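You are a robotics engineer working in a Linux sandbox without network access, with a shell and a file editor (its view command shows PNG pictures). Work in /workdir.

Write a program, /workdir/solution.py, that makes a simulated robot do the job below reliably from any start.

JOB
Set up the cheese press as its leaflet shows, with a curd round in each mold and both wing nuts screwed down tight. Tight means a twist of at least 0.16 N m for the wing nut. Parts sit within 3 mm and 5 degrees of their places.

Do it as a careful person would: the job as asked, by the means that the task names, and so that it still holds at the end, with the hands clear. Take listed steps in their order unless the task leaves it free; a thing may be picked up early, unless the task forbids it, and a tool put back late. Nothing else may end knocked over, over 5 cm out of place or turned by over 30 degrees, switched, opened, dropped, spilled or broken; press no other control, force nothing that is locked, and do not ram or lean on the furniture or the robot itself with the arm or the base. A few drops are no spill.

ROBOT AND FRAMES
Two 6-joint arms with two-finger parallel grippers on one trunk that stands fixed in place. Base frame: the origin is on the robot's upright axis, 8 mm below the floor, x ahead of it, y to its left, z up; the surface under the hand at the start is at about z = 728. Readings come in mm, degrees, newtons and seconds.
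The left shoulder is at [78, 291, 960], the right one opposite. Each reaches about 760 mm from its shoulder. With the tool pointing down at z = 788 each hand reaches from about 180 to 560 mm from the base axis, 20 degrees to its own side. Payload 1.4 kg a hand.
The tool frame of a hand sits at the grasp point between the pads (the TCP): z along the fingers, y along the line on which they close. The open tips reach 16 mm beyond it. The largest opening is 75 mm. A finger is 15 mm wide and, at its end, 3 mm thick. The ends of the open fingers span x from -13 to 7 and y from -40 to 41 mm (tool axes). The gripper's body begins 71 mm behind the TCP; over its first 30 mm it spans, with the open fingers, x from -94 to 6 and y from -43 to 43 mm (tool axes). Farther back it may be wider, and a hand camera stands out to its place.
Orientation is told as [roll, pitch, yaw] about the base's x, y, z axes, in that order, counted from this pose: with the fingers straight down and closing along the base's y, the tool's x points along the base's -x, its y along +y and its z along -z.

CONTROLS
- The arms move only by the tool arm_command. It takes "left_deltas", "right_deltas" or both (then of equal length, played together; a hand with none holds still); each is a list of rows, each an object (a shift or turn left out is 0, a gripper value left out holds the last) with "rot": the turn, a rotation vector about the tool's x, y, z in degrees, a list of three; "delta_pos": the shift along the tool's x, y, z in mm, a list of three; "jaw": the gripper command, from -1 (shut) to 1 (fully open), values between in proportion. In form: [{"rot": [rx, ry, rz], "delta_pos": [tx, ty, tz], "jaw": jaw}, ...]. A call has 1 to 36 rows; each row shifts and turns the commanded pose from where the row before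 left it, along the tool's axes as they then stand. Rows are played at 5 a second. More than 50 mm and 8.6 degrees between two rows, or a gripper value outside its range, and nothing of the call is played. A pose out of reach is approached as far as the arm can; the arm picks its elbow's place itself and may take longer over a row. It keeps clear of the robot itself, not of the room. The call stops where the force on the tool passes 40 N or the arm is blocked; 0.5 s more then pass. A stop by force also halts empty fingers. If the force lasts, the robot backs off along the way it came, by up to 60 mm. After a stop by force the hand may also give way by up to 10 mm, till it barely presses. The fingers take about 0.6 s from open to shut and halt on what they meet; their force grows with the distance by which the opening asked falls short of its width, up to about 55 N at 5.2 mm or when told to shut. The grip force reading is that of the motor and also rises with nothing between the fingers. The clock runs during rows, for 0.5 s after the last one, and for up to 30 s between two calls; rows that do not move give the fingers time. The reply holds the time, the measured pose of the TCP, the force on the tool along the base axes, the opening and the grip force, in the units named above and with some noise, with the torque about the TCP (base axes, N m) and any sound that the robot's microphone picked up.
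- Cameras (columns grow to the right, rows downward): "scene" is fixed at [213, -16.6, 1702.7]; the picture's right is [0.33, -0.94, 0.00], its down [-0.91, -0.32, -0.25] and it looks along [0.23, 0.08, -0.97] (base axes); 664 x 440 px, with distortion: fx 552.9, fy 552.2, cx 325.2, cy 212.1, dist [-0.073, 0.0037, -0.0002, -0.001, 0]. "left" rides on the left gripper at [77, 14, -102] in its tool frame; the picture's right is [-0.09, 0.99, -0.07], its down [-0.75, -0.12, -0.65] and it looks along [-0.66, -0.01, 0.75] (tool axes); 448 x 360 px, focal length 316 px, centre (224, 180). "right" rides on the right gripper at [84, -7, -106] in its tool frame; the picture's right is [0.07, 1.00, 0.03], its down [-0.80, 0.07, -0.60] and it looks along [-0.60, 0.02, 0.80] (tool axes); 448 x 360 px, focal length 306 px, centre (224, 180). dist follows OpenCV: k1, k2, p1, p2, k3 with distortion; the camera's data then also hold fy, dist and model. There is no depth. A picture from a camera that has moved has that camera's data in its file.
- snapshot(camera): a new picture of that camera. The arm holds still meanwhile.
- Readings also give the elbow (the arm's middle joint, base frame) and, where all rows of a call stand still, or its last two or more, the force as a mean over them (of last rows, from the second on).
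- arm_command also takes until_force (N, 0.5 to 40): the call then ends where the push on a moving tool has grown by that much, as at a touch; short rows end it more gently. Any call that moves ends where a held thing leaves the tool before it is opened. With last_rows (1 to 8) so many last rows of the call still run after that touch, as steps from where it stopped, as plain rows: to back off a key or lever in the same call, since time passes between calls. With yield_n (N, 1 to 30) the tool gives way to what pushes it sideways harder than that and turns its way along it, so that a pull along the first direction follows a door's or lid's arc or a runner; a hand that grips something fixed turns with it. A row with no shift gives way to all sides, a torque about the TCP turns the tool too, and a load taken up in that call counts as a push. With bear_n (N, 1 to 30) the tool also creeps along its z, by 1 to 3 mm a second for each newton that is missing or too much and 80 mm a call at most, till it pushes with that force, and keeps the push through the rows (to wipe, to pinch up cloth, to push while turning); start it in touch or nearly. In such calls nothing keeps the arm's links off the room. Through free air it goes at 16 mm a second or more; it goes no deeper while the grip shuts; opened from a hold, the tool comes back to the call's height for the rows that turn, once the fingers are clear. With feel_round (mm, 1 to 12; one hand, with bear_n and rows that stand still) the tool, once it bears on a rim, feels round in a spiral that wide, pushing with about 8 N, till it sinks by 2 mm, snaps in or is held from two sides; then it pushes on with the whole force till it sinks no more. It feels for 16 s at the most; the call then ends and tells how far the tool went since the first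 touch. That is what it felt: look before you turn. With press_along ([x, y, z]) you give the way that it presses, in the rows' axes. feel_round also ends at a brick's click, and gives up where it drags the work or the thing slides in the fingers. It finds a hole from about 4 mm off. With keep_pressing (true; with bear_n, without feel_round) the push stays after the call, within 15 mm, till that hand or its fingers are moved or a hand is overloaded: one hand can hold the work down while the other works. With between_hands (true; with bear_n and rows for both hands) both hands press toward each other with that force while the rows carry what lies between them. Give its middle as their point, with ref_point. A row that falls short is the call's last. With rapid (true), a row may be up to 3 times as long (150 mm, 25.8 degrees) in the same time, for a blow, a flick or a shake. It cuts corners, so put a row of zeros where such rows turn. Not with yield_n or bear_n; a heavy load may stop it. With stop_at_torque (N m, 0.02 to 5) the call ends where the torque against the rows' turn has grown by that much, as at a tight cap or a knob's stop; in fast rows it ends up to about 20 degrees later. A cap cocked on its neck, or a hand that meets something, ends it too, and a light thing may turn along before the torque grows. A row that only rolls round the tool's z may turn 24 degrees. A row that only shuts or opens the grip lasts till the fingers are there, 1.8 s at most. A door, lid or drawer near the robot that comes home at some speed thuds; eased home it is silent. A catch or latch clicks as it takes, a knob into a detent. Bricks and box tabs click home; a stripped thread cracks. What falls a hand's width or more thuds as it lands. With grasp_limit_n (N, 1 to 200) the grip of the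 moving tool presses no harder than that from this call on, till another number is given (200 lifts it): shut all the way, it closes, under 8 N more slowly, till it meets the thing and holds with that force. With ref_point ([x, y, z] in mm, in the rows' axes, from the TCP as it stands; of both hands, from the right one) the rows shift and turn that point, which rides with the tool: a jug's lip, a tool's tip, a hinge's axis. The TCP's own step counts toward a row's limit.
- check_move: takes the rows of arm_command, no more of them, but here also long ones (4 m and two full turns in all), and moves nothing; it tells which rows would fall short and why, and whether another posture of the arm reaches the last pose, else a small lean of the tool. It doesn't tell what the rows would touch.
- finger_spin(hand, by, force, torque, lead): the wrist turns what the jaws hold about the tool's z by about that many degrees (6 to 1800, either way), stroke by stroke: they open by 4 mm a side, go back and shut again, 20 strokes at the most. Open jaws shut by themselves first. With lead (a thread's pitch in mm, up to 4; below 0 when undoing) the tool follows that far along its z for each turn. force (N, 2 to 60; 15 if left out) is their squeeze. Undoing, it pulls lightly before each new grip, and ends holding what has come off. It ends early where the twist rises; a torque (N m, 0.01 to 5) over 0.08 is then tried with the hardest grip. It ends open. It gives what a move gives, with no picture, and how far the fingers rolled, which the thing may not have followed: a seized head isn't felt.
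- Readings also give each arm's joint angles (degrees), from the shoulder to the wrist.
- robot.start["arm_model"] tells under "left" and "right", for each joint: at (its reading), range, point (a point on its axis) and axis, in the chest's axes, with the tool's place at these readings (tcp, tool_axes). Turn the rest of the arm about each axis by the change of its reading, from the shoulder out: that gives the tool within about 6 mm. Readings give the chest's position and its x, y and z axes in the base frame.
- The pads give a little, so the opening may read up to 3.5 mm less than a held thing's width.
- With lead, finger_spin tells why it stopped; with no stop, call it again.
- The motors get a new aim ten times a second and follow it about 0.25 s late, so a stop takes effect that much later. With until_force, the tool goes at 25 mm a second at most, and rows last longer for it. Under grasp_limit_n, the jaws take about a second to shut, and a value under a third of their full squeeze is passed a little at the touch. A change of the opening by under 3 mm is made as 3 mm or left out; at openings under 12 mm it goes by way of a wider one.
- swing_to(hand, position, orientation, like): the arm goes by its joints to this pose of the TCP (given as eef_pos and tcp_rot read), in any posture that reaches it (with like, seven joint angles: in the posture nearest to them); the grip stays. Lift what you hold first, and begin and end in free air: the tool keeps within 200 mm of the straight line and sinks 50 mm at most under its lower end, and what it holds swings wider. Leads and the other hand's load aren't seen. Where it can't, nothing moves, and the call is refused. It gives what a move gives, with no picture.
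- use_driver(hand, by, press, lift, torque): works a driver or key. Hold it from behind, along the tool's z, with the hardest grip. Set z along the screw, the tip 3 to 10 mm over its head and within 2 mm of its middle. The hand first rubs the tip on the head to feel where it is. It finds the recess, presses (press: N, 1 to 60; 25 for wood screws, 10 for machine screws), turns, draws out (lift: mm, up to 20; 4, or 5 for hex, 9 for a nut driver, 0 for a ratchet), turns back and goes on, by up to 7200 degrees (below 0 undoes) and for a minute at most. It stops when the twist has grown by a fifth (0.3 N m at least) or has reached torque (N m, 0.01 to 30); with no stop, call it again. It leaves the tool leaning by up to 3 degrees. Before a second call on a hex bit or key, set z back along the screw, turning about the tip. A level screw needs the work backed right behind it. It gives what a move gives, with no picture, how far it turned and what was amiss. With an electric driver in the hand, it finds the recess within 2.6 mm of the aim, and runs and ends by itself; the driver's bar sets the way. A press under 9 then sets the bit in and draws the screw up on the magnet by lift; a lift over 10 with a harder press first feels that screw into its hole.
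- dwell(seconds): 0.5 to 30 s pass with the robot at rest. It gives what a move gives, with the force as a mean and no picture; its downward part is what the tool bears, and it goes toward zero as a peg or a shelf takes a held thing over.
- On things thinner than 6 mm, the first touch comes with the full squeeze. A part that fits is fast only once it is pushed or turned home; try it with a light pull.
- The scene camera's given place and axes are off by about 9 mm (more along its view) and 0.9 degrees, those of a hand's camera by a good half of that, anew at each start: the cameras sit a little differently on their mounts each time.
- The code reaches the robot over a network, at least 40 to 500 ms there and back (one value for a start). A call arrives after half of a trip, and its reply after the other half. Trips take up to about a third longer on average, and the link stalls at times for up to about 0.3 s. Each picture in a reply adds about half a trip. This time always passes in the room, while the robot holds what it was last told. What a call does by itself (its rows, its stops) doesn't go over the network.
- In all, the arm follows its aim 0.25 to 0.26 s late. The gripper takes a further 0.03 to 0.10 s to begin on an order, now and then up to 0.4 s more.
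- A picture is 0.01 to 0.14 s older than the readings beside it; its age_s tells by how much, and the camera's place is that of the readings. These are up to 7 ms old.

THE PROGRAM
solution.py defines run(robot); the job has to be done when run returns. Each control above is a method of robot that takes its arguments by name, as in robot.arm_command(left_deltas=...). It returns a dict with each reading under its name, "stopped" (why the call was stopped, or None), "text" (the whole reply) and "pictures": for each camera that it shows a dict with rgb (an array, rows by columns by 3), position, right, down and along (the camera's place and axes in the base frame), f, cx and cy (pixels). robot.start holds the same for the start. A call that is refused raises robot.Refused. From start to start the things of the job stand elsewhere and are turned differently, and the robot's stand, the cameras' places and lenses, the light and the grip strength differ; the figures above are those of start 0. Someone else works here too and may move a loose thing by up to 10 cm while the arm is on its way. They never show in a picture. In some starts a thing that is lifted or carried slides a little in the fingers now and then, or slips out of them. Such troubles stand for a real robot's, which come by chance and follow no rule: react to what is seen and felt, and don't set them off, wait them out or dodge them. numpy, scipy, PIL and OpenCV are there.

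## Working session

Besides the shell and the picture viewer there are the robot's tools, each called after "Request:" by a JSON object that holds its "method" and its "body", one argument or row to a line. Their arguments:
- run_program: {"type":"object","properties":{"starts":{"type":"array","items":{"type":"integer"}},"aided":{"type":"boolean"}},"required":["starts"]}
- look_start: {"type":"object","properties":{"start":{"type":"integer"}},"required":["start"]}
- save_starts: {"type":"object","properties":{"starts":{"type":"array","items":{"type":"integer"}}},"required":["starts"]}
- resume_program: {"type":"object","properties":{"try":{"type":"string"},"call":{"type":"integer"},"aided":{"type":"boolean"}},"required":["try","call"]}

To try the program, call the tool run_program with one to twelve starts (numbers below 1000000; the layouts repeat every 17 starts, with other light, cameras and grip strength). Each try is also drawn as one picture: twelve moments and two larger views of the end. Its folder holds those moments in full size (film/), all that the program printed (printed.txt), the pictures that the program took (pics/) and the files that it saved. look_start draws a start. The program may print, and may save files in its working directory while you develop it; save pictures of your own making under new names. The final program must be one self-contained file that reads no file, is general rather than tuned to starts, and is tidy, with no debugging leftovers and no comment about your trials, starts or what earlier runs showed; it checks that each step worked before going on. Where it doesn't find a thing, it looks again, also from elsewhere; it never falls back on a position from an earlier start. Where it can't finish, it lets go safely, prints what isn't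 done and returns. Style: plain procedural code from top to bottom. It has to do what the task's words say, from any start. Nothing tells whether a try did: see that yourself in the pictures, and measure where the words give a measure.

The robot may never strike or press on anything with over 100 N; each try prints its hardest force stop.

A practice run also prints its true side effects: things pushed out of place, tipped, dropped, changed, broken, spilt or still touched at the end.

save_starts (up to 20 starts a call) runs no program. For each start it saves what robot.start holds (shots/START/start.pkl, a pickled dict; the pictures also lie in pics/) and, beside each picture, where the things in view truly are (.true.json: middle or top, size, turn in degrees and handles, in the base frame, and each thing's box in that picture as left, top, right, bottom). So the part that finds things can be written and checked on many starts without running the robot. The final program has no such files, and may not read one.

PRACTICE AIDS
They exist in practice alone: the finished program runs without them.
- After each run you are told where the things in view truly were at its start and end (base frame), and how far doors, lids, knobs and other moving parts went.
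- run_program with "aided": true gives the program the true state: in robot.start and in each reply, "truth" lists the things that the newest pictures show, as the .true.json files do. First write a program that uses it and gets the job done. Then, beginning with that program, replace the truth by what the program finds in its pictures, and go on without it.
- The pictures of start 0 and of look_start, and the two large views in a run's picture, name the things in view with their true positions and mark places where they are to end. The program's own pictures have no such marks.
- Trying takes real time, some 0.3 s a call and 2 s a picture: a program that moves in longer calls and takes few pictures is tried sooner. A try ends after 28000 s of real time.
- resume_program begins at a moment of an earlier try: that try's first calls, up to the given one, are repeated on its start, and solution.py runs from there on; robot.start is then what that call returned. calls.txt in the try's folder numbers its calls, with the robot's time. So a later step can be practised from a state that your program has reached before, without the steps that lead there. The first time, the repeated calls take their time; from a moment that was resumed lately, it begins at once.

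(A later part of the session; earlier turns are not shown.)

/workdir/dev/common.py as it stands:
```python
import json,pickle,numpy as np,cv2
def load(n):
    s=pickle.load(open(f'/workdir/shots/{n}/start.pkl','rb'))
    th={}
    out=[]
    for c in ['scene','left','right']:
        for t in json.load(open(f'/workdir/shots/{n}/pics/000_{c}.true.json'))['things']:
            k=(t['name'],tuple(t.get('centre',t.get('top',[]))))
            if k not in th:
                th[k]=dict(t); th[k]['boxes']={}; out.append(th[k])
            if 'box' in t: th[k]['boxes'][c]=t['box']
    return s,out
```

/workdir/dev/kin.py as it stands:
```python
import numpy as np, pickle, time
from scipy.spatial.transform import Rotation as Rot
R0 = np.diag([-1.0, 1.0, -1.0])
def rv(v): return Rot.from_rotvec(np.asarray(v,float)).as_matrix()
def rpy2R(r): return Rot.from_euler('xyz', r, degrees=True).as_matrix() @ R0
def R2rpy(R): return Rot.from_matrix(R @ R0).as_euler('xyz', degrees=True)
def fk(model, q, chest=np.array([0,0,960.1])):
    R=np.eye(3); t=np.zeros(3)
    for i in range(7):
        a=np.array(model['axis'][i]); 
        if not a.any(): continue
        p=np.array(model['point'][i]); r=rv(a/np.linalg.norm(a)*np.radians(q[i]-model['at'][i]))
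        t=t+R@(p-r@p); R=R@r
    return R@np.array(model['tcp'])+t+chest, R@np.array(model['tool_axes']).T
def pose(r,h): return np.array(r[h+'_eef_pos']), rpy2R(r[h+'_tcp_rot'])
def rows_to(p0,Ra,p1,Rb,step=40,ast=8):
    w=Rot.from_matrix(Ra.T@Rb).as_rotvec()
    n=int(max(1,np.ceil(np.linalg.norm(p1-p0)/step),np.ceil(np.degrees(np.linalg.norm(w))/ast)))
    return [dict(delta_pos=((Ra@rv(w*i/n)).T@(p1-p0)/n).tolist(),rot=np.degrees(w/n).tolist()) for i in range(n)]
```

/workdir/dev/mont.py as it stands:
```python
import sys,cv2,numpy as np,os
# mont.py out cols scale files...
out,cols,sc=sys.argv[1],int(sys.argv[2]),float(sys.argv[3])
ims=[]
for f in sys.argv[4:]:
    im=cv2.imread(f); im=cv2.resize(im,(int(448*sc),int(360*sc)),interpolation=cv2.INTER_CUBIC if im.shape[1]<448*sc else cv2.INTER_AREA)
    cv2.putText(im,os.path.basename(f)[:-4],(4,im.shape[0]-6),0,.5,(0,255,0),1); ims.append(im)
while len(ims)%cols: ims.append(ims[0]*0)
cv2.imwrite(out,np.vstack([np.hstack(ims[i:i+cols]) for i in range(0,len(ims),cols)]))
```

View /workdir/dev/v.png

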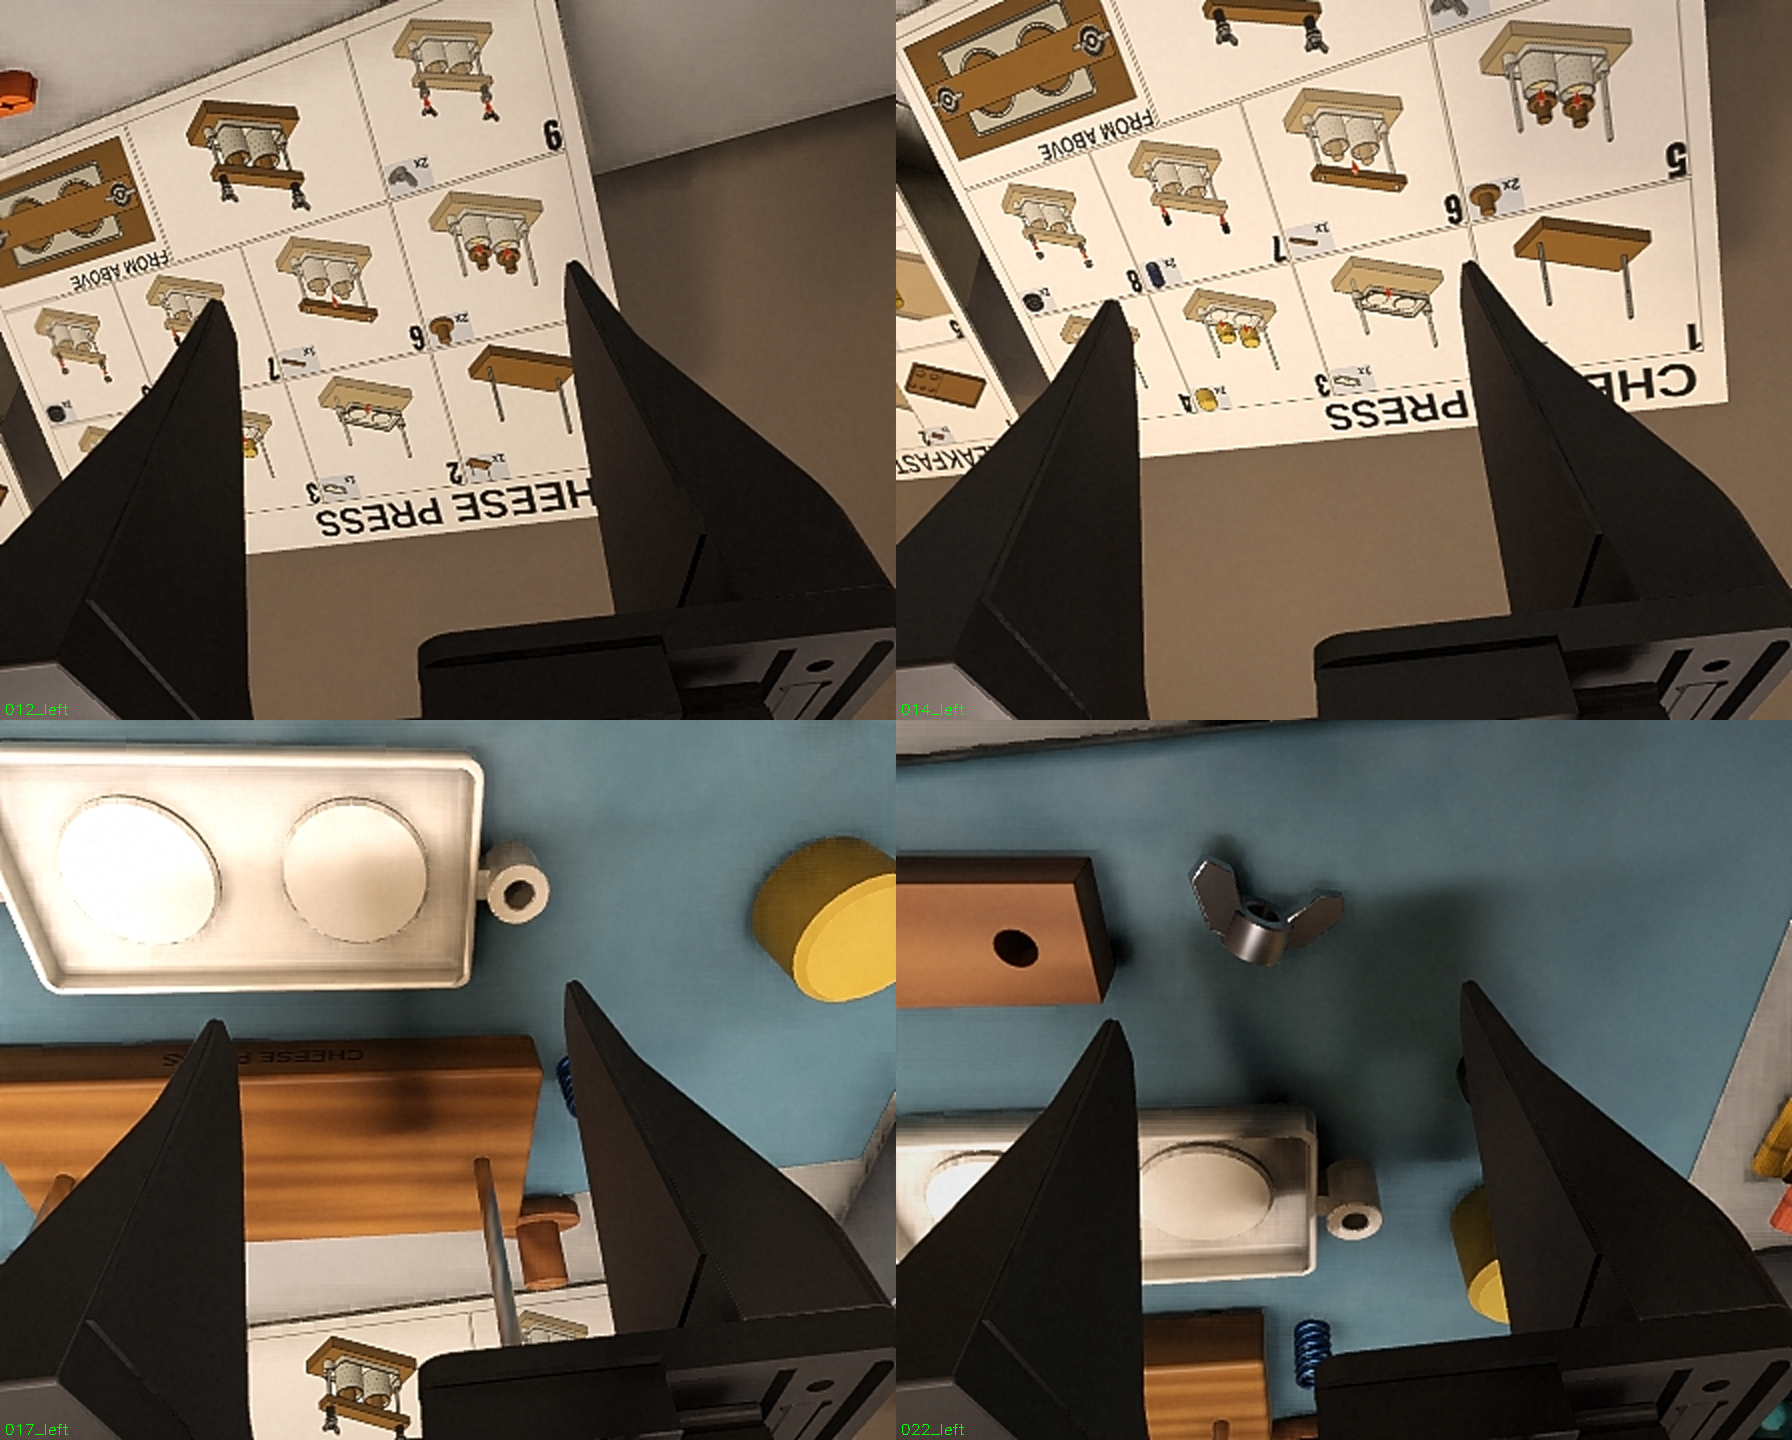

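```bash
cd /workdir/dev
python3 -c "
from common import *
from kin import *
np.set_printoptions(precision=2,suppress=True,linewidth=200)
for n in (0,1,9):
  s,_=load(n)
  for h in ('left','right'):
    m=s['arm_model'][h]
    q=[0,0,0,90,90,90,0]
    R=np.eye(3); t=np.zeros(3); o=[]
    for i in range(7):
        a=np.array(m['axis'][i])
        if not a.any(): continue
        p=np.array(m['point'][i]); o.append((R@p+t,R@a)); r=rv(a/np.linalg.norm(a)*np.radians(q[i]-m['at'][i]))
        t=t+R@(p-r@p); R=R@r
    print(n,h,*[x[0] for x in o]); 
    if n==0: print('   ',*[x[1] for x in o])
    p,R=fk(m,q,0*t); print('   ',p,R.ravel())
    p,R=pose(s,h); c=s['pictures'][h]; print('    cam',R.T@(c['position']-p),R.T@c['along'],R.T@c['right'],c['f'])
L=pickle.load(open('../runs/004_start0/log.pkl','rb'))
m=L[0][1]['arm_model']['left']
for t,r in L:
    if 'clock' in r:
        p,R=fk(m,r['left_joint angles']); print(p-r['left_eef_pos'],R2rpy(R)-r['left_tcp_rot'])
for t in L[-2][1]['truth']:
    if 'nut' in t['name']: print(t)
print(L[-2][1]['taken'])
"
```

```text
0 left [ 60.  300.  -40.9] [ 79.95 299.97   0.  ] [ 79.99 300.02 264.03] [325.01 300.   323.99] [364.53 299.98 249.95] [325.03 299.95 214.69]
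    [ 0.  0. -1.] [-0.  1.  0.] [-0.  1. -0.] [-0.  1. -0.] [ 1.  0. -0.] [0. 0. 1.]
    [280.96 300.03  83.73] [-1. -0. -0.  0.  1. -0.  0.  0. -1.]
    cam [  76.13   12.61 -100.96] [-0.66 -0.01  0.75] [-0.09  0.99 -0.07] 315.5
0 right [  60.  -300.   -40.9] [  79.95 -299.98    0.  ] [  80.03 -299.94  264.  ] [ 325.02 -299.99  324.04] [ 364.48 -299.99  250.02] [ 324.97 -300.03  214.74]
    [0. 0. 1.] [-0.  1.  0.] [-0.  1.  0.] [-0.  1.  0.] [-1. -0. -0.] [ 0. -0. -1.]
    [ 280.95 -300.01   83.74] [-1.  0.  0.  0.  1. -0. -0. -0. -1.]
    cam [  84.89   -6.49 -105.77] [-0.6   0.02  0.8 ] [0.07 1.   0.02] 305.8
1 left [ 60.  300.  -40.9] [ 80.01 300.03   0.  ] [ 80.04 299.95 263.98] [325.02 299.98 323.97] [364.47 300.   250.02] [325.05 300.03 214.67]
    [281.07 299.94  83.72] [-1. -0.  0.  0.  1. -0. -0. -0. -1.]
    cam [  84.42    5.04 -100.76] [-0.66 -0.02  0.75] [-0.02  1.    0.  ] 310.1
1 right [  60.  -300.   -40.9] [  80. -300.    0.] [  80.04 -299.93  264.03] [ 324.98 -300.    324.04] [ 364.5  -300.02  249.96] [ 324.98 -299.97  214.74]
    [ 280.96 -300.01   83.7 ] [-1. -0.  0. -0.  1.  0. -0.  0. -1.]
    cam [  82.     -4.93 -100.31] [-0.64  0.05  0.77] [0.09 1.   0.02] 270.0
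9 left [ 60.  300.  -40.9] [ 79.96 300.02   0.  ] [ 80.   299.94 264.  ] [325.06 300.01 323.95] [364.51 300.06 249.93] [324.99 299.98 214.73]
    [281.01 299.95  83.72] [-1.  0. -0. -0.  1. -0.  0. -0. -1.]
    cam [  79.98   10.09 -102.08] [-0.65 -0.09  0.76] [-0.18  0.98 -0.03] 305.4
9 right [  60.  -300.   -40.9] [  80.03 -300.      0.  ] [  79.98 -299.95  264.01] [ 325.01 -300.    323.99] [ 364.53 -300.01  249.98] [ 324.99 -300.    214.68]
    [ 281.02 -299.97   83.67] [-1.  0. -0.  0.  1.  0.  0.  0. -1.]
    cam [  80.64  -11.75 -103.67] [-0.59  0.05  0.81] [0.17 0.98 0.07] 272.8
[-0.15  0.3   0.28] [-0.06  0.05 -0.  ]
[-0.15  0.1   0.28] [-0.06  0.05 -0.  ]
[-0.07  0.11  0.31] [ 0.   -0.03  0.01]
[-0.19  0.06  0.24] [-0.03  0.02  0.  ]
[ 0.12 -0.25  0.14] [-0.11 -0.07  0.  ]
[ 0.11 -0.14  0.21] [-0.07  0.01 -0.  ]
[ 0.01 -0.04  0.21] [-0.07  0.01 -0.  ]
[-0.43 -0.36  0.27] [-0.02  0.02 -0.01]
[ 0.05  0.42 -0.16] [-0.08  0.12  0.04]
[-0.21 -0.02  0.02] [ 0.09 -0.02  0.03]
[ 0.09 -0.04  0.11] [-0.02 -0.08  0.02]
[0.21 0.19 0.53] [0.04 0.   0.12]
{'name': 'wing nut', 'centre': [247.0, 141.0, 749.0], 'size': [41.0, 17.0, 21.0], 'yaw': -119.0, 'tilt': 90, 'foot_top_z': [735.0, 763.0]}
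{'name': 'wing nut', 'centre': [289.0, -242.0, 752.0], 'size': [41.0, 17.0, 21.0], 'yaw': 33.0, 'tilt': 0, 'foot_top_z': [741.0, 762.0]}
```

Request:
{"method": "save_starts", "body": {
  "starts": [17,18,20,23,34,40,1000,5003]
}}

```text
shots/17: start.pkl, pics/000_scene.true.json, pics/000_right.true.json, pics/000_left.true.json
shots/18: start.pkl, pics/000_scene.true.json, pics/000_right.true.json, pics/000_left.true.json
shots/20: start.pkl, pics/000_scene.true.json, pics/000_right.true.json, pics/000_left.true.json
shots/23: start.pkl, pics/000_scene.true.json, pics/000_right.true.json, pics/000_left.true.json
shots/34: start.pkl, pics/000_scene.true.json, pics/000_right.true.json, pics/000_left.true.json
shots/40: start.pkl, pics/000_scene.true.json, pics/000_right.true.json, pics/000_left.true.json
shots/1000: start.pkl, pics/000_scene.true.json, pics/000_right.true.json, pics/000_left.true.json
shots/5003: start.pkl, pics/000_scene.true.json, pics/000_right.true.json, pics/000_left.true.json
```

```bash
cd /workdir/dev; python3 -c "
from common import *
for n in (0,17,34,6,23,40,14,1000):
    s,th=load(n); p=s['pictures']['scene']
    print(n,p['position'],p['f'],s['left_eef_pos'],[(t['centre'],t['size'][0],t['yaw'],t['tilt']) for t in th if t['name'] in ('press base','wing nut')])
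"
```

```text
0 [ 213.   -16.6 1702.7] 552.9 [298.0, 152.2, 1001.8] [([468.0, -3.0, 829.0], 215.0, -97.0, 0), ([245.0, 138.0, 750.0], 41.0, -119.0, 90), ([289.0, -242.0, 752.0], 41.0, 33.0, 0)]
17 [ 260.1 -546.4 1500.8] 514.1 [301.3, 136.6, 967.3] [([468.0, -3.0, 829.0], 215.0, -97.0, 0), ([245.0, 138.0, 750.0], 41.0, -119.0, 90), ([289.0, -242.0, 752.0], 41.0, 33.0, 0)]
34 [ -31.7 -864.5 1563.2] 546.1 [294.9, 154.3, 966.4] [([468.0, -3.0, 829.0], 215.0, -97.0, 0), ([245.0, 138.0, 750.0], 41.0, -119.0, 90), ([289.0, -242.0, 752.0], 41.0, 33.0, 0)]
6 [ 273.8 -706.2 1344.7] 498.8 [315.9, 99.6, 959.6] [([570.0, -97.0, 819.0], 217.0, -176.0, 1), ([445.0, 20.0, 741.0], 41.0, -94.0, 90), ([305.0, -284.0, 743.0], 41.0, -107.0, 0)]
23 [  58.   406.7 1602.6] 436.8 [287.6, 422.4, 957.8] [([570.0, -97.0, 819.0], 217.0, -176.0, 1), ([445.0, 20.0, 741.0], 41.0, -94.0, 90), ([305.0, -284.0, 743.0], 41.0, -107.0, 0)]
40 [ -235.1 -1056.8  1870.1] 573.9 [286.6, 421.7, 958.6] [([570.0, -97.0, 819.0], 217.0, -176.0, 1), ([445.0, 20.0, 741.0], 41.0, -94.0, 90), ([305.0, -284.0, 743.0], 41.0, -107.0, 0)]
14 [  30.8 -562.8 1908. ] 540.7 [315.7, 100.6, 964.7] [([663.0, 49.0, 822.0], 215.0, -21.0, 1), ([449.0, 304.0, 745.0], 41.0, -97.0, 90), ([410.0, -193.0, 747.0], 41.0, -11.0, 0)]
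1000 [  88.6 -565.  1452.9] 551.7 [311.3, 112.1, 965.0] [([663.0, 49.0, 822.0], 215.0, -21.0, 1), ([449.0, 304.0, 745.0], 41.0, -97.0, 90), ([410.0, -193.0, 747.0], 41.0, -11.0, 0)]
```

```bash
cd /workdir/dev; cat > kin.py <<'E'
import numpy as np, pickle, time
from scipy.spatial.transform import Rotation as Rot
DOWN = np.diag([-1.0, 1.0, -1.0])
SIDE = {'left': 1.0, 'right': -1.0}
HANDS = ('left', 'right')
AXES = np.eye(3)[[2, 1, 1, 1, 0, 2]]
LINKS = np.array([[20, 0, 0], [0, 0, 264], [245, 0, 60], [0, 0, -74], [0, 0, 0], [-44, 0, -166.3]], float)
Q_LOW = np.array([-148, -88, -88, -178, -88, -118.0])
Q_HIGH = np.array([148, 118, 85, -2, 88, 118.0])
def turn(v): return Rot.from_rotvec(np.radians(np.asarray(v,float))).as_matrix()
def rotvec(R): return np.degrees(Rot.from_matrix(R).as_rotvec())
def frame(p=(0,0,0),R=np.eye(3)):
    T=np.eye(4); T[:3,:3]=R; T[:3,3]=p; return T
inv=np.linalg.inv
def rpy(r): return Rot.from_euler('xyz', r, degrees=True).as_matrix() @ DOWN
def read(r,h): return frame(r[h+'_eef_pos'], rpy(r[h+'_tcp_rot']))
def chain(h,q):
    T=frame([60,300*SIDE[h],960.1]); out=[]
    for a,l,v in zip(AXES,LINKS,q):
        T=T@frame(R=turn(a*v)); out.append(T); T=T@frame(l)
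    return out+[T@frame(R=DOWN)]
def fk(h,q): return chain(h,q)[-1]
def ik(h,T):
    R=T[:3,:3]@DOWN
    w=T[:3,3]-R@LINKS[5]-[60,300*SIDE[h],960.1]
    q0=np.arctan2(w[1],w[0]); c,s=np.cos(q0),np.sin(q0)
    M=np.array([[c,s,0],[-s,c,0],[0,0,1]])@R
    q4=-np.arcsin(M[1,2]); pitch=np.arctan2(M[0,2],M[2,2]); q5=np.arctan2(M[1,0],M[1,1])
    x=np.hypot(w[0],w[1])-20+74*np.sin(pitch); z=w[2]+74*np.cos(pitch)
    d=np.hypot(x,z); L=np.hypot(245,60)
    ce=(d*d-264**2-L*L)/(2*264*L)
    if abs(ce)>1: return None
    e=np.arccos(ce); q1=np.arctan2(x,z)-np.arctan2(L*np.sin(e),264+L*ce); q2=e-np.arctan2(245,60)
    return np.degrees([q0,q1,q2,pitch-q1-q2,q4,q5])
def joints(r,h):
    j=r[h+'_joint angles']; s=SIDE[h]
    return np.array([-s*j[0],j[1],j[3]-90,j[4]-90,s*(j[5]-90),s*j[6]])
def row(A,B):
    D=inv(A)@B
    return dict(delta_pos=D[:3,3].tolist(),rot=rotvec(D[:3,:3]).tolist())
def jpath(h,qa,qb):
    for n in range(1,100):
        Ts=[fk(h,qa+(qb-qa)*i/n) for i in range(n+1)]
        rows=[row(a,b) for a,b in zip(Ts,Ts[1:])]
        if all(np.linalg.norm(r['delta_pos'])<45 and np.linalg.norm(r['rot'])<8 for r in rows): return rows
E
cd ..; cat dev/kin.py > solution.py; cat >> solution.py <<'E'
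def run(robot):
    np.set_printoptions(precision=2,suppress=True,linewidth=200,sign=' ',floatmode='fixed')
    h='left'; S={'q':ik(h,read(robot.start,h))}
    print(S['q'],joints(robot.start,h))
    log=[]
    def go(q,pad=0,tag=''):
        rows=jpath(h,S['q'],q)+[{}]*pad
        r=robot.arm_command(left_deltas=rows); S['q']=q
        qm=ik(h,read(r,h)); log.append((q,qm,r))
        print(tag.ljust(5),'%5.1f'%r['clock'],qm-q0,np.array(r[h+'_contact_force']),r['stopped'] or '')
    q0=ik(h,frame([330,200,880],rpy([0,0,-20])))
    go(q0,tag='go')
    for i in range(4): go(q0)
    for d in (0.3,0.6,0.9,1.2,1.5,2.0,3.0,2.5,2.0,1.5,1.0,0.0):
        go(q0+d,tag=str(d)); go(q0+d)
    go(q0,pad=20,tag='wait')
    go(q0-4,tag='-4'); go(q0-4); go(q0-4); go(q0,tag='0'); go(q0); go(q0)
    pickle.dump(log,open('log.pkl','wb'))
E
```

```text
(no output)
```

Request:
{"method": "run_program", "body": {
  "starts": [1]
}}

```text
start 1: the program ran to its end; ended at 38 s after 36 calls; force stops 0; side effects: none; picture: runs/006_start1/film.png
truly, at the start (base frame, mm): press base middle [633.0, 58.0, 814.0], turned 93.0 degrees; drip pan middle [421.0, 92.0, 737.0], turned 119.0 degrees; pressure bar middle [313.0, 103.0, 722.0], turned 82.0 degrees; curd round middle [489.0, 288.0, 745.0], turned 19.0 degrees; cheese mold middle [659.0, 312.0, 756.0], turned -86.0 degrees; wooden follower middle [443.0, 237.0, 747.0], turned 173.0 degrees; blue spring middle [540.0, 211.0, 739.0], turned -131.0 degrees; thick washer middle [355.0, 293.0, 731.0], turned -126.0 degrees; curd round middle [476.0, -37.0, 745.0], turned 34.0 degrees; cheese mold middle [700.0, -142.0, 750.0], turned 134.0 degrees; wooden follower middle [595.0, -185.0, 747.0], turned 151.0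 degrees; blue spring middle [380.0, -75.0, 739.0], turned -93.0 degrees; thick washer middle [393.0, -144.0, 731.0], turned 29.0 degrees; wing nut middle [587.0, 229.0, 735.0], turned -176.0 degrees; wing nut middle [433.0, -166.0, 737.0], turned 98.0 degrees; pepper shaker middle [386.0, -456.0, 743.0], turned 179.0 degrees
truly, at the end (base frame, mm): press base middle [633.0, 58.0, 814.0], turned 93.0 degrees; drip pan middle [421.0, 92.0, 737.0], turned 119.0 degrees; pressure bar middle [313.0, 103.0, 722.0], turned 82.0 degrees; curd round middle [489.0, 288.0, 745.0], turned 19.0 degrees; cheese mold middle [659.0, 312.0, 756.0], turned -86.0 degrees; wooden follower middle [443.0, 237.0, 747.0], turned 173.0 degrees; blue spring middle [540.0, 211.0, 739.0], turned -131.0 degrees; thick washer middle [355.0, 293.0, 731.0], turned -126.0 degrees; curd round middle [476.0, -37.0, 745.0], turned 34.0 degrees; cheese mold middle [700.0, -142.0, 750.0], turned 134.0 degrees; wooden follower middle [595.0, -185.0, 747.0], turned 151.0 degrees; blue spring middle [380.0, -75.0, 739.0], turned -93.0 degrees; thick washer middle [393.0, -144.0, 731.0], turned 29.0 degrees; wing nut middle [587.0, 229.0, 735.0], turned -176.0 degrees; wing nut middle [433.0, -166.0, 737.0], turned 98.0 degrees; blue work board middle [509.0, 82.0, 720.0], turned -88.0 degrees
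  0.60  1.20] 
        3.1 [ 0.03 -0.78 -0.44  0.62 -0.50 -0.53] [-0.80  0.50  2.50] 
        4.0 [ 0.03 -0.78 -0.44  0.62 -0.50 -0.53] [-0.90 -0.20  2.00] 
        4.8 [ 0.03 -0.78 -0.44  0.62 -0.50 -0.53] [-0.30  0.70  1.70] 
        5.7 [ 0.03 -0.78 -0.44  0.62 -0.50 -0.53] [-1.30  0.10  0.80] 
0.3     6.5 [ 0.06 -0.45 -0.37  0.62 -0.20 -0.16] [-0.80  0.30  1.00] 
        7.4 [ 0.08 -0.46 -0.36  0.61 -0.10 -0.18] [ 0.90 -0.20  1.50] 
0.6     8.3 [ 0.40 -0.20 -0.23  0.63 -0.10  0.10] [ 0.00 -1.20  1.60] 
        9.2 [ 0.47 -0.15 -0.26  0.71 -0.10  0.12] [ 0.00 -0.50  2.20] 
0.9    10.0 [ 0.64  0.19  0.04  0.77  0.29  0.26] [-0.70 -0.40  1.70] 
       10.9 [ 0.68  0.18  0.06  0.77  0.39  0.22] [ 0.10 -0.60  1.40] 
1.2    12.0 [ 0.91  0.36  0.31  0.84  0.77  0.79] [ 0.50 -0.50  2.10] 
       12.9 [ 0.92  0.26  0.67  0.79  0.77  0.78] [ 0.60  0.10  0.60] 
1.5    13.9 [ 1.33  0.33  1.17  0.92  0.95  0.87] [-1.30 -0.40  0.80] 
       14.8 [ 1.32  0.45  1.22  0.97  1.14  1.08] [-1.70  0.80  1.30] 
2.0    15.7 [ 1.80  0.69  1.72  1.34  1.50  1.29] [-0.90 -0.40  2.10] 
       16.6 [ 1.95  0.89  1.72  1.43  1.49  1.35] [-1.50  0.20  1.00] 
3.0    17.4 [ 2.87  1.95  2.43  2.33  2.20  2.31] [-0.40 -0.50  0.70] 
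       18.3 [ 2.86  1.95  2.44  2.43  2.37  2.52] [-0.30  0.10  1.30] 
2.5    19.2 [ 2.70  1.91  2.44  2.37  2.29  2.38] [ 0.20 -0.60  0.20] 
       20.0 [ 2.68  1.95  2.36  2.41  2.29  2.40] [-0.60 -1.00 -0.20] 
2.0    20.9 [ 2.50  1.98  2.29  2.44  2.19  2.38] [-2.20  1.20 -0.70] 
       21.7 [ 2.50  1.98  2.29  2.44  2.19  2.38] [-1.80  1.10  0.20] 
1.5    22.6 [ 1.89  1.97  2.12  2.30  2.04  2.10] [-1.50  0.50 -0.50] 
       23.5 [ 1.96  1.89  2.17  2.21  1.77  1.83] [-1.70  1.00 -1.70] 
1.0    24.5 [ 1.46  1.91  1.51  1.92  1.44  1.43] [ 0.00  0.20 -2.40] 
       25.4 [ 1.34  1.96  1.45  1.63  1.45  1.45] [ 1.10 -0.60 -2.50] 
0.0    26.3 [ 0.39  1.09  0.69  0.83  0.65  0.71] [ 0.20  0.70 -1.10] 
       27.2 [ 0.35  1.01  0.73  0.67  0.67  0.55] [ 0.30 -0.10 -2.10] 
wait   32.0 [ 0.35  1.01  0.73  0.67  0.67  0.55] [-0.10  0.80 -0.90] 
-4     33.2 [-3.55 -3.03 -3.63 -2.99 -3.24 -3.41] [ 0.30  0.90 -1.40] 
       34.1 [-3.53 -3.10 -3.54 -3.09 -3.28 -3.62] [-0.20  1.30 -1.70] 
       35.0 [-3.53 -3.10 -3.54 -3.09 -3.28 -3.62] [-1.40  0.00 -1.40] 
0      36.0 [-0.06 -0.29 -1.06 -0.44 -0.83 -1.14] [-0.40  0.00  1.10] 
       36.9 [-0.04 -0.31 -1.03 -0.25 -0.61 -0.76] [ 0.00 -0.50  1.80] 
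       37.8 [-0.04 -0.31 -1.03 -0.25 -0.61 -0.76] [ 0.70 -0.60  1.10]
```

```bash
cd /workdir; head -22 $(ls -d runs/*start1 | tail -1)/printed.txt
```

```text
[ 38.15   4.92   9.11 -14.24   0.60 -37.55] [ 38.20   4.90   9.10 -14.20   0.60 -37.60]
go      2.2 [ 0.10 -0.95 -0.28  0.84 -0.51 -1.50] [-0.50  0.60  1.20] 
        3.1 [ 0.03 -0.78 -0.44  0.62 -0.50 -0.53] [-0.80  0.50  2.50] 
        4.0 [ 0.03 -0.78 -0.44  0.62 -0.50 -0.53] [-0.90 -0.20  2.00] 
        4.8 [ 0.03 -0.78 -0.44  0.62 -0.50 -0.53] [-0.30  0.70  1.70] 
        5.7 [ 0.03 -0.78 -0.44  0.62 -0.50 -0.53] [-1.30  0.10  0.80] 
0.3     6.5 [ 0.06 -0.45 -0.37  0.62 -0.20 -0.16] [-0.80  0.30  1.00] 
        7.4 [ 0.08 -0.46 -0.36  0.61 -0.10 -0.18] [ 0.90 -0.20  1.50] 
0.6     8.3 [ 0.40 -0.20 -0.23  0.63 -0.10  0.10] [ 0.00 -1.20  1.60] 
        9.2 [ 0.47 -0.15 -0.26  0.71 -0.10  0.12] [ 0.00 -0.50  2.20] 
0.9    10.0 [ 0.64  0.19  0.04  0.77  0.29  0.26] [-0.70 -0.40  1.70] 
       10.9 [ 0.68  0.18  0.06  0.77  0.39  0.22] [ 0.10 -0.60  1.40] 
1.2    12.0 [ 0.91  0.36  0.31  0.84  0.77  0.79] [ 0.50 -0.50  2.10] 
       12.9 [ 0.92  0.26  0.67  0.79  0.77  0.78] [ 0.60  0.10  0.60] 
1.5    13.9 [ 1.33  0.33  1.17  0.92  0.95  0.87] [-1.30 -0.40  0.80] 
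       14.8 [ 1.32  0.45  1.22  0.97  1.14  1.08] [-1.70  0.80  1.30] 
2.0    15.7 [ 1.80  0.69  1.72  1.34  1.50  1.29] [-0.90 -0.40  2.10] 
       16.6 [ 1.95  0.89  1.72  1.43  1.49  1.35] [-1.50  0.20  1.00] 
3.0    17.4 [ 2.87  1.95  2.43  2.33  2.20  2.31] [-0.40 -0.50  0.70] 
       18.3 [ 2.86  1.95  2.44  2.43  2.37  2.52] [-0.30  0.10  1.30] 
2.5    19.2 [ 2.70  1.91  2.44  2.37  2.29  2.38] [ 0.20 -0.60  0.20] 
       20.0 [ 2.68  1.95  2.36  2.41  2.29  2.40] [-0.60 -1.00 -0.20] 
```

```bash
cd /workdir; cat dev/kin.py > solution.py; cat >> solution.py <<'E'
def run(robot):
    S={h:ik(h,read(robot.start,h)) for h in HANDS}
    log=[]; rng=np.random.default_rng(1)
    truth=robot.start['truth']
    base=[t for t in truth if t['name']=='press base'][0]; bc=np.array(base['centre'])
    mid=np.mean([t['centre'] for t in truth if t['name'] in ('press base','drip pan','pressure bar')],axis=0)
    def go(h,q,pad=3,**k):
        rows=jpath(h,S[h],q)+[k]*pad
        for i in range(0,len(rows),36):
            r=robot.arm_command(**{h+'_deltas':rows[i:i+36]})
            if r['stopped']: print(r['stopped'])
        S[h]=q
        if abs(joints(r,h)-q).max()>3: print('off',h,joints(r,h)-q)
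        return r
    def snap(h,r):
        s=robot.snapshot(camera=h); log.append(dict(h=h,r=r,q=S.get(h),pic=s['pictures'][h],truth=s['truth']))
    pts=np.array([[0,40,16,1],[0,-40,16,1],[100,0,-90,1],[-94,45,-70,1],[-94,-45,-70,1]]).T
    def safe(h,q):
        P=(fk(h,q)@pts)[:3].T
        near=np.hypot(P[:,0]-bc[0],P[:,1]-bc[1]).min()<170
        return P[:,2].min()>(935 if near else 830) and P[:,0].max()<bc[0]+30 and (P[:,1]*SIDE[h]).min()>-120 and P[:,0].min()>150
    park={h:ik(h,frame([230,480*SIDE[h],960],rpy([0,0,30*SIDE[h]]))) for h in HANDS}
    for h in HANDS: r=go(h,park[h])
    snap('scene',r)
    for h in HANDS:
        n=0
        while n<24:
            T=frame([rng.uniform(200,600),SIDE[h]*rng.uniform(-50,400),rng.uniform(850,1000)],turn([0,0,rng.uniform(-130,130)])@rpy([rng.uniform(-30,30),rng.uniform(-40,40),0]))
            q=ik(h,T)
            if q is None or (q<Q_LOW+6).any() or (q>Q_HIGH-6).any() or q[2]<-55: continue
            c=T@[80,0,-102,1]; a=T[:3,:3]@[-.5,0,.87]
            if a[2]>-.4: continue
            g=c[:3]+a*(735-c[2])/a[2]
            if abs(g[0]-mid[0])>130 or abs(g[1]-mid[1])>200: continue
            if not all(safe(h,S[h]+(q-S[h])*u) for u in np.linspace(0.05,1,20)): continue
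            r=go(h,q); snap(h,r); n+=1
        T=fk(h,S[h])
        for _ in range(5000):
            q=park[h]+rng.normal(0,25,6)
            if (q>Q_LOW+6).all() and (q<Q_HIGH-6).all() and q[2]>-55 and all(safe(h,S[h]+(q-S[h])*u) and safe(h,park[h]+(q-park[h])*u) for u in np.linspace(0.05,1,20)): break
        go(h,q); go(h,park[h])
    pickle.dump(log,open('log.pkl','wb'))
E
```

```text
(no output)
```

Request:
{"method": "run_program", "body": {
  "starts": [1,7,12,15],
  "aided": true
}}

```text
start 1: the program ran to its end; ended at 176 s after 103 calls; force stops 0; side effects: none; picture: runs/007_start1/film.png
truly, at the start (base frame, mm): press base middle [633.0, 58.0, 814.0], turned 93.0 degrees; drip pan middle [421.0, 92.0, 737.0], turned 119.0 degrees; pressure bar middle [313.0, 103.0, 722.0], turned 82.0 degrees; curd round middle [489.0, 288.0, 745.0], turned 19.0 degrees; cheese mold middle [659.0, 312.0, 756.0], turned -86.0 degrees; wooden follower middle [443.0, 237.0, 747.0], turned 173.0 degrees; blue spring middle [540.0, 211.0, 739.0], turned -131.0 degrees; thick washer middle [355.0, 293.0, 731.0], turned -126.0 degrees; curd round middle [476.0, -37.0, 745.0], turned 34.0 degrees; cheese mold middle [700.0, -142.0, 750.0], turned 134.0 degrees; wooden follower middle [595.0, -185.0, 747.0], turned 151.0 degrees; blue spring middle [380.0, -75.0, 739.0], turned -93.0 degrees; thick washer middle [393.0, -144.0, 731.0], turned 29.0 degrees; wing nut middle [587.0, 229.0, 735.0], turned -176.0 degrees; wing nut middle [433.0, -166.0, 737.0], turned 98.0 degrees; pepper shaker middle [386.0, -456.0, 743.0], turned 179.0 degrees
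truly, at the end (base frame, mm): press base middle [633.0, 58.0, 814.0], turned 93.0 degrees; drip pan middle [421.0, 92.0, 737.0], turned 119.0 degrees; pressure bar middle [313.0, 103.0, 722.0], turned 82.0 degrees; curd round middle [489.0, 288.0, 745.0], turned 19.0 degrees; cheese mold middle [659.0, 312.0, 756.0], turned -86.0 degrees; wooden follower middle [443.0, 237.0, 747.0], turned 173.0 degrees; blue spring middle [540.0, 211.0, 739.0], turned -131.0 degrees; thick washer middle [355.0, 293.0, 731.0], turned -126.0 degrees; curd round middle [476.0, -37.0, 745.0], turned 34.0 degrees; cheese mold middle [700.0, -142.0, 750.0], turned 134.0 degrees; wooden follower middle [595.0, -185.0, 747.0], turned 151.0 degrees; blue spring middle [380.0, -75.0, 739.0], turned -93.0 degrees; thick washer middle [393.0, -144.0, 731.0], turned 29.0 degrees; wing nut middle [587.0, 229.0, 735.0], turned -176.0 degrees; wing nut middle [433.0, -166.0, 737.0], turned 98.0 degrees; pepper shaker middle [386.0, -456.0, 743.0], turned 179.0 degrees

start 7: the program ran to its end; ended at 226 s after 103 calls; force stops 0; side effects: none; picture: runs/007_start7/film.png
truly, at the start (base frame, mm): press base middle [603.0, -11.0, 829.0], turned -80.0 degrees; drip pan middle [438.0, 14.0, 752.0], turned -87.0 degrees; pressure bar middle [363.0, -8.0, 750.0], turned 92.0 degrees; curd round middle [722.0, 63.0, 752.0], turned -82.0 degrees; cheese mold middle [523.0, 133.0, 770.0], turned 24.0 degrees; wooden follower middle [533.0, 246.0, 762.0], turned -1.0 degrees; blue spring middle [449.0, 129.0, 754.0], turned -60.0 degrees; thick washer middle [467.0, 238.0, 745.0], turned -139.0 degrees; curd round middle [556.0, -232.0, 760.0], turned -165.0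 degrees; cheese mold middle [659.0, -230.0, 770.0], turned -165.0 degrees; wooden follower middle [417.0, -187.0, 762.0], turned -54.0 degrees; blue spring middle [368.0, -178.0, 754.0], turned -41.0 degrees; thick washer middle [374.0, -222.0, 745.0], turned 87.0 degrees; wing nut middle [375.0, 211.0, 749.0], turned 124.0 degrees; wing nut middle [396.0, -274.0, 751.0], turned 137.0 degrees; folded red t-shirt middle [416.0, 396.0, 760.0], turned -87.0 degrees
truly, at the end (base frame, mm): press base middle [603.0, -11.0, 829.0], turned -80.0 degrees; drip pan middle [438.0, 14.0, 752.0], turned -87.0 degrees; pressure bar middle [363.0, -8.0, 750.0], turned 92.0 degrees; curd round middle [722.0, 63.0, 752.0], turned -82.0 degrees; cheese mold middle [523.0, 133.0, 770.0], turned 24.0 degrees; wooden follower middle [533.0, 246.0, 762.0], turned -1.0 degrees; blue spring middle [449.0, 129.0, 754.0], turned -60.0 degrees; thick washer middle [467.0, 238.0, 745.0], turned -139.0 degrees; curd round middle [556.0, -232.0, 760.0], turned -165.0 degrees; cheese mold middle [659.0, -230.0, 770.0], turned -165.0 degrees; blue spring middle [368.0, -178.0, 754.0], turned -41.0 degrees; wing nut middle [375.0, 211.0, 749.0], turned 124.0 degrees; wing nut middle [396.0, -274.0, 751.0], turned 137.0 degrees; pepper shaker middle [334.0, -530.0, 756.0], turned 135.0 degrees; folded red t-shirt middle [416.0, 396.0, 760.0], turned -87.0 degrees; salt shaker middle [416.0, -540.0, 756.0], turned 145.0 degrees
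off left [-5.14711709  0.9070982  -0.92845331  0.62135512  0.1        -0.85288291]
stopped in row 8 (left hand): the arm was blocked; the commanded pose is now the measured one
off left [-5.14711709 -1.8929018  -3.42845331 -1.27864488 -1.4         1.24711709]

start 12: the program ran to its end; ended at 192 s after 103 calls; force stops 0; side effects: none; picture: runs/007_start12/film.png
truly, at the start (base frame, mm): press base middle [573.0, -22.0, 822.0], turned -86.0 degrees; drip pan middle [429.0, -71.0, 746.0], turned 92.0 degrees; pressure bar middle [351.0, -19.0, 744.0], turned 82.0 degrees; curd round middle [423.0, 74.0, 754.0], turned -70.0 degrees; cheese mold middle [631.0, 199.0, 764.0], turned -9.0 degrees; wooden follower middle [510.0, 200.0, 756.0], turned 104.0 degrees; blue spring middle [508.0, 101.0, 748.0], turned -165.0 degrees; thick washer middle [466.0, 162.0, 740.0], turned 146.0 degrees; curd round middle [433.0, -239.0, 754.0], turned -68.0 degrees; cheese mold middle [615.0, -206.0, 764.0], turned 37.0 degrees; wooden follower middle [634.0, -303.0, 756.0], turned 65.0 degrees; blue spring middle [381.0, -183.0, 748.0], turned -153.0 degrees; thick washer middle [348.0, -246.0, 740.0], turned 135.0 degrees; wing nut middle [410.0, 164.0, 743.0], turned -19.0 degrees; wing nut middle [391.0, -275.0, 745.0], turned -118.0 degrees; folded red t-shirt middle [422.0, 358.0, 754.0], turned -88.0 degrees
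truly, at the end (base frame, mm): press base middle [573.0, -22.0, 822.0], turned -86.0 degrees; drip pan middle [429.0, -71.0, 746.0], turned 92.0 degrees; pressure bar middle [351.0, -19.0, 744.0], turned 82.0 degrees; curd round middle [423.0, 74.0, 754.0], turned -70.0 degrees; wooden follower middle [510.0, 200.0, 756.0], turned 104.0 degrees; blue spring middle [508.0, 101.0, 748.0], turned -165.0 degrees; thick washer middle [466.0, 162.0, 740.0], turned 146.0 degrees; curd round middle [433.0, -239.0, 754.0], turned -68.0 degrees; cheese mold middle [615.0, -206.0, 764.0], turned 37.0 degrees; wooden follower middle [634.0, -303.0, 756.0], turned 65.0 degrees; blue spring middle [381.0, -183.0, 748.0], turned -153.0 degrees; thick washer middle [348.0, -246.0, 740.0], turned 135.0 degrees; wing nut middle [410.0, 164.0, 743.0], turned -19.0 degrees; wing nut middle [391.0, -275.0, 745.0], turned -118.0 degrees; pepper shaker middle [328.0, -575.0, 752.0], turned 162.0 degrees; napkin middle [399.0, -427.0, 742.0], its own corners [[466.0, -341.0, 758.0], [322.0, -356.0, 727.0], [331.0, -459.0, 727.0], [491.0, -484.0, 727.0]], 26% lying open
 -1.51393212]
off left [-18.42597688  -5.86484366   6.57856491  -0.07560906  -1.17206425
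  -1.20004107]
off left [-18.93262129  -8.25576492   9.61924756  -0.44930024  -1.52202796
  -0.05638665]
off left [-19.66766789  -7.67945612   5.97700905   1.55592824  -3.50462625
   5.63579461]
off left [-12.48920088  -4.81337322   7.50873138   1.99473229  -2.83812983
  -3.87813403]
off left [-15.6135462   -9.11469026   9.87236754  -2.51215198  -4.03688236
  -0.19558245]
off left [-16.74594412  -8.2904677    8.94448134  -3.67163637  -3.72988382
   0.54966186]
off left [-18.52271953  -8.47671548   9.12143646  -0.33527254  -3.14295096
   2.25712314]
off left [-8.45888233 -7.19417188 -0.23709839  8.68842547 -4.50195434 -4.15838848]
off left [-18.17339994  -7.34211501   7.33568173  -0.52590262  -2.15525908
   1.77137848]
off left [-16.9763524   -5.91426355   4.47321968   2.99177671  -3.17282637
   2.17632093]
off left [-16.92356297  -6.52119024   4.90503488   1.63392253  -1.4478268
   2.56472061]
off left [-17.11529174  -7.2768708    7.74064438  -1.07604382  -3.33617097
   0.36987497]
off left [-18.09082438  -7.40975427   7.73294178  -1.17442475  -2.9351964
   1.61788964]
off left [-16.29697823  -5.45330722   5.77246558   0.78526696  -1.83439258
  -0.75133568]
off left [ -1.00822302  -4.04106174   1.68369145   4.86091122 -18.28301392
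  66.41807812]
off left [-25.59137903 -18.0983815   25.89181356  -9.65280132  -3.81709381
 -32.18907555]
off left [-20.45422909 -15.52499617  20.99833704  -6.97302721  -4.40091947
 -36.1167208 ]
off left [-22.74949859 -25.12156615  27.18243465  -0.21068632   5.50379573
 -33.74822054]
off left [-10.91926641 -35.36570945  24.78943931  -7.58542758  -2.22265303
 -46.78681232]
off left [-20.84469465   3.31315892 -12.54223093  29.13970086   7.70678712
 -43.53989806]
off left [-18.31047089 -10.19782878   5.48399733   9.76874574  -2.97319351
 -37.29473337]
off left [-10.08539779 -21.3128474   12.71843785  26.26858877  -7.64624053
 -42.49729966]
off left [-21.33380901  -5.3341875    0.66697408  14.69858023  15.29128706
 -30.35927951]
off left [-60.04253815  34.44177135 -58.46552655  61.62774731 -36.81439002
  16.93258465]
off left [-52.34711709  36.7070982  -60.62845331  15.72135512 -27.4
   9.84711709]
off right [ 0.75360773 -4.33209397  5.69252161 -3.18461081 -2.7262826   1.13258502]
off right [-1.00156679 -0.36252028 -1.4378381   2.31368599 -0.63498334  3.14802472]
off right [-0.15288291  0.9070982  -3.72845331  0.52135512  1.4         0.65288291]

start 15: the program ran to its end; ended at 186 s after 103 calls; force stops 1, the hardest at 40 N; side effects: none; picture: runs/007_start15/film.png
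truly, at the start (base frame, mm): press base middle [519.0, -16.0, 821.0], turned -104.0 degrees; drip pan middle [402.0, 10.0, 748.0], turned 71.0 degrees; pressure bar middle [323.0, 16.0, 746.0], turned 84.0 degrees; curd round middle [445.0, 236.0, 755.0], turned -30.0 degrees; cheese mold middle [618.0, 205.0, 765.0], turned -120.0 degrees; wooden follower middle [533.0, 209.0, 757.0], turned -135.0 degrees; blue spring middle [408.0, 133.0, 749.0], turned -105.0 degrees; thick washer middle [268.0, 100.0, 729.0], turned -15.0 degrees; curd round middle [373.0, -133.0, 755.0], turned 37.0 degrees; cheese mold middle [638.0, -68.0, 759.0], turned 2.0 degrees; wooden follower middle [528.0, -247.0, 757.0], turned -29.0 degrees; blue spring middle [306.0, -145.0, 749.0], turned -92.0 degrees; thick washer middle [332.0, -177.0, 742.0], turned 44.0 degrees; wing nut middle [318.0, 210.0, 745.0], turned -121.0 degrees; wing nut middle [295.0, -204.0, 745.0], turned 30.0 degrees; blue work board middle [448.0, 3.0, 731.0], turned -96.0 degrees
truly, at the end (base frame, mm): press base middle [519.0, -16.0, 821.0], turned -104.0 degrees; drip pan middle [402.0, 10.0, 748.0], turned 71.0 degrees; pressure bar middle [323.0, 16.0, 746.0], turned 84.0 degrees; curd round middle [445.0, 236.0, 755.0], turned -30.0 degrees; cheese mold middle [618.0, 205.0, 765.0], turned -120.0 degrees; wooden follower middle [533.0, 209.0, 757.0], turned -135.0 degrees; blue spring middle [408.0, 133.0, 749.0], turned -105.0 degrees; thick washer middle [268.0, 100.0, 729.0], turned -15.0 degrees; curd round middle [373.0, -133.0, 755.0], turned 37.0 degrees; cheese mold middle [638.0, -68.0, 759.0], turned 2.0 degrees; wooden follower middle [528.0, -247.0, 757.0], turned -29.0 degrees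; blue spring middle [306.0, -145.0, 749.0], turned -92.0 degrees; thick washer middle [332.0, -177.0, 742.0], turned 44.0 degrees; wing nut middle [318.0, 210.0, 745.0], turned -121.0 degrees; wing nut middle [295.0, -204.0, 745.0], turned 30.0 degrees; pepper shaker middle [212.0, -523.0, 755.0], turned -162.0 degrees
stopped in row 21 (left hand): the force on the tool passed its limit at 40 N (the readings are from after the stop); the commanded pose is now the measured one
off left [-32.44483632  -9.12863265   1.80533229  25.20860796 -19.80078698
 -40.53816068]
off left [ -5.44711709  -9.1929018   -4.52845331  15.62135512   2.1
 -50.45288291]
```

```bash
cd /workdir; ls runs; python3 dev/mont.py dev/v.png 4 1 $(ls $(ls -d runs/*start12 | tail -1)/pics/*_{left,right}.png | awk 'NR%4==2'|head -12)
```

```text
002_start1
003_start0
004_start0
006_start1
007_start1
007_start12
007_start15
007_start7
```

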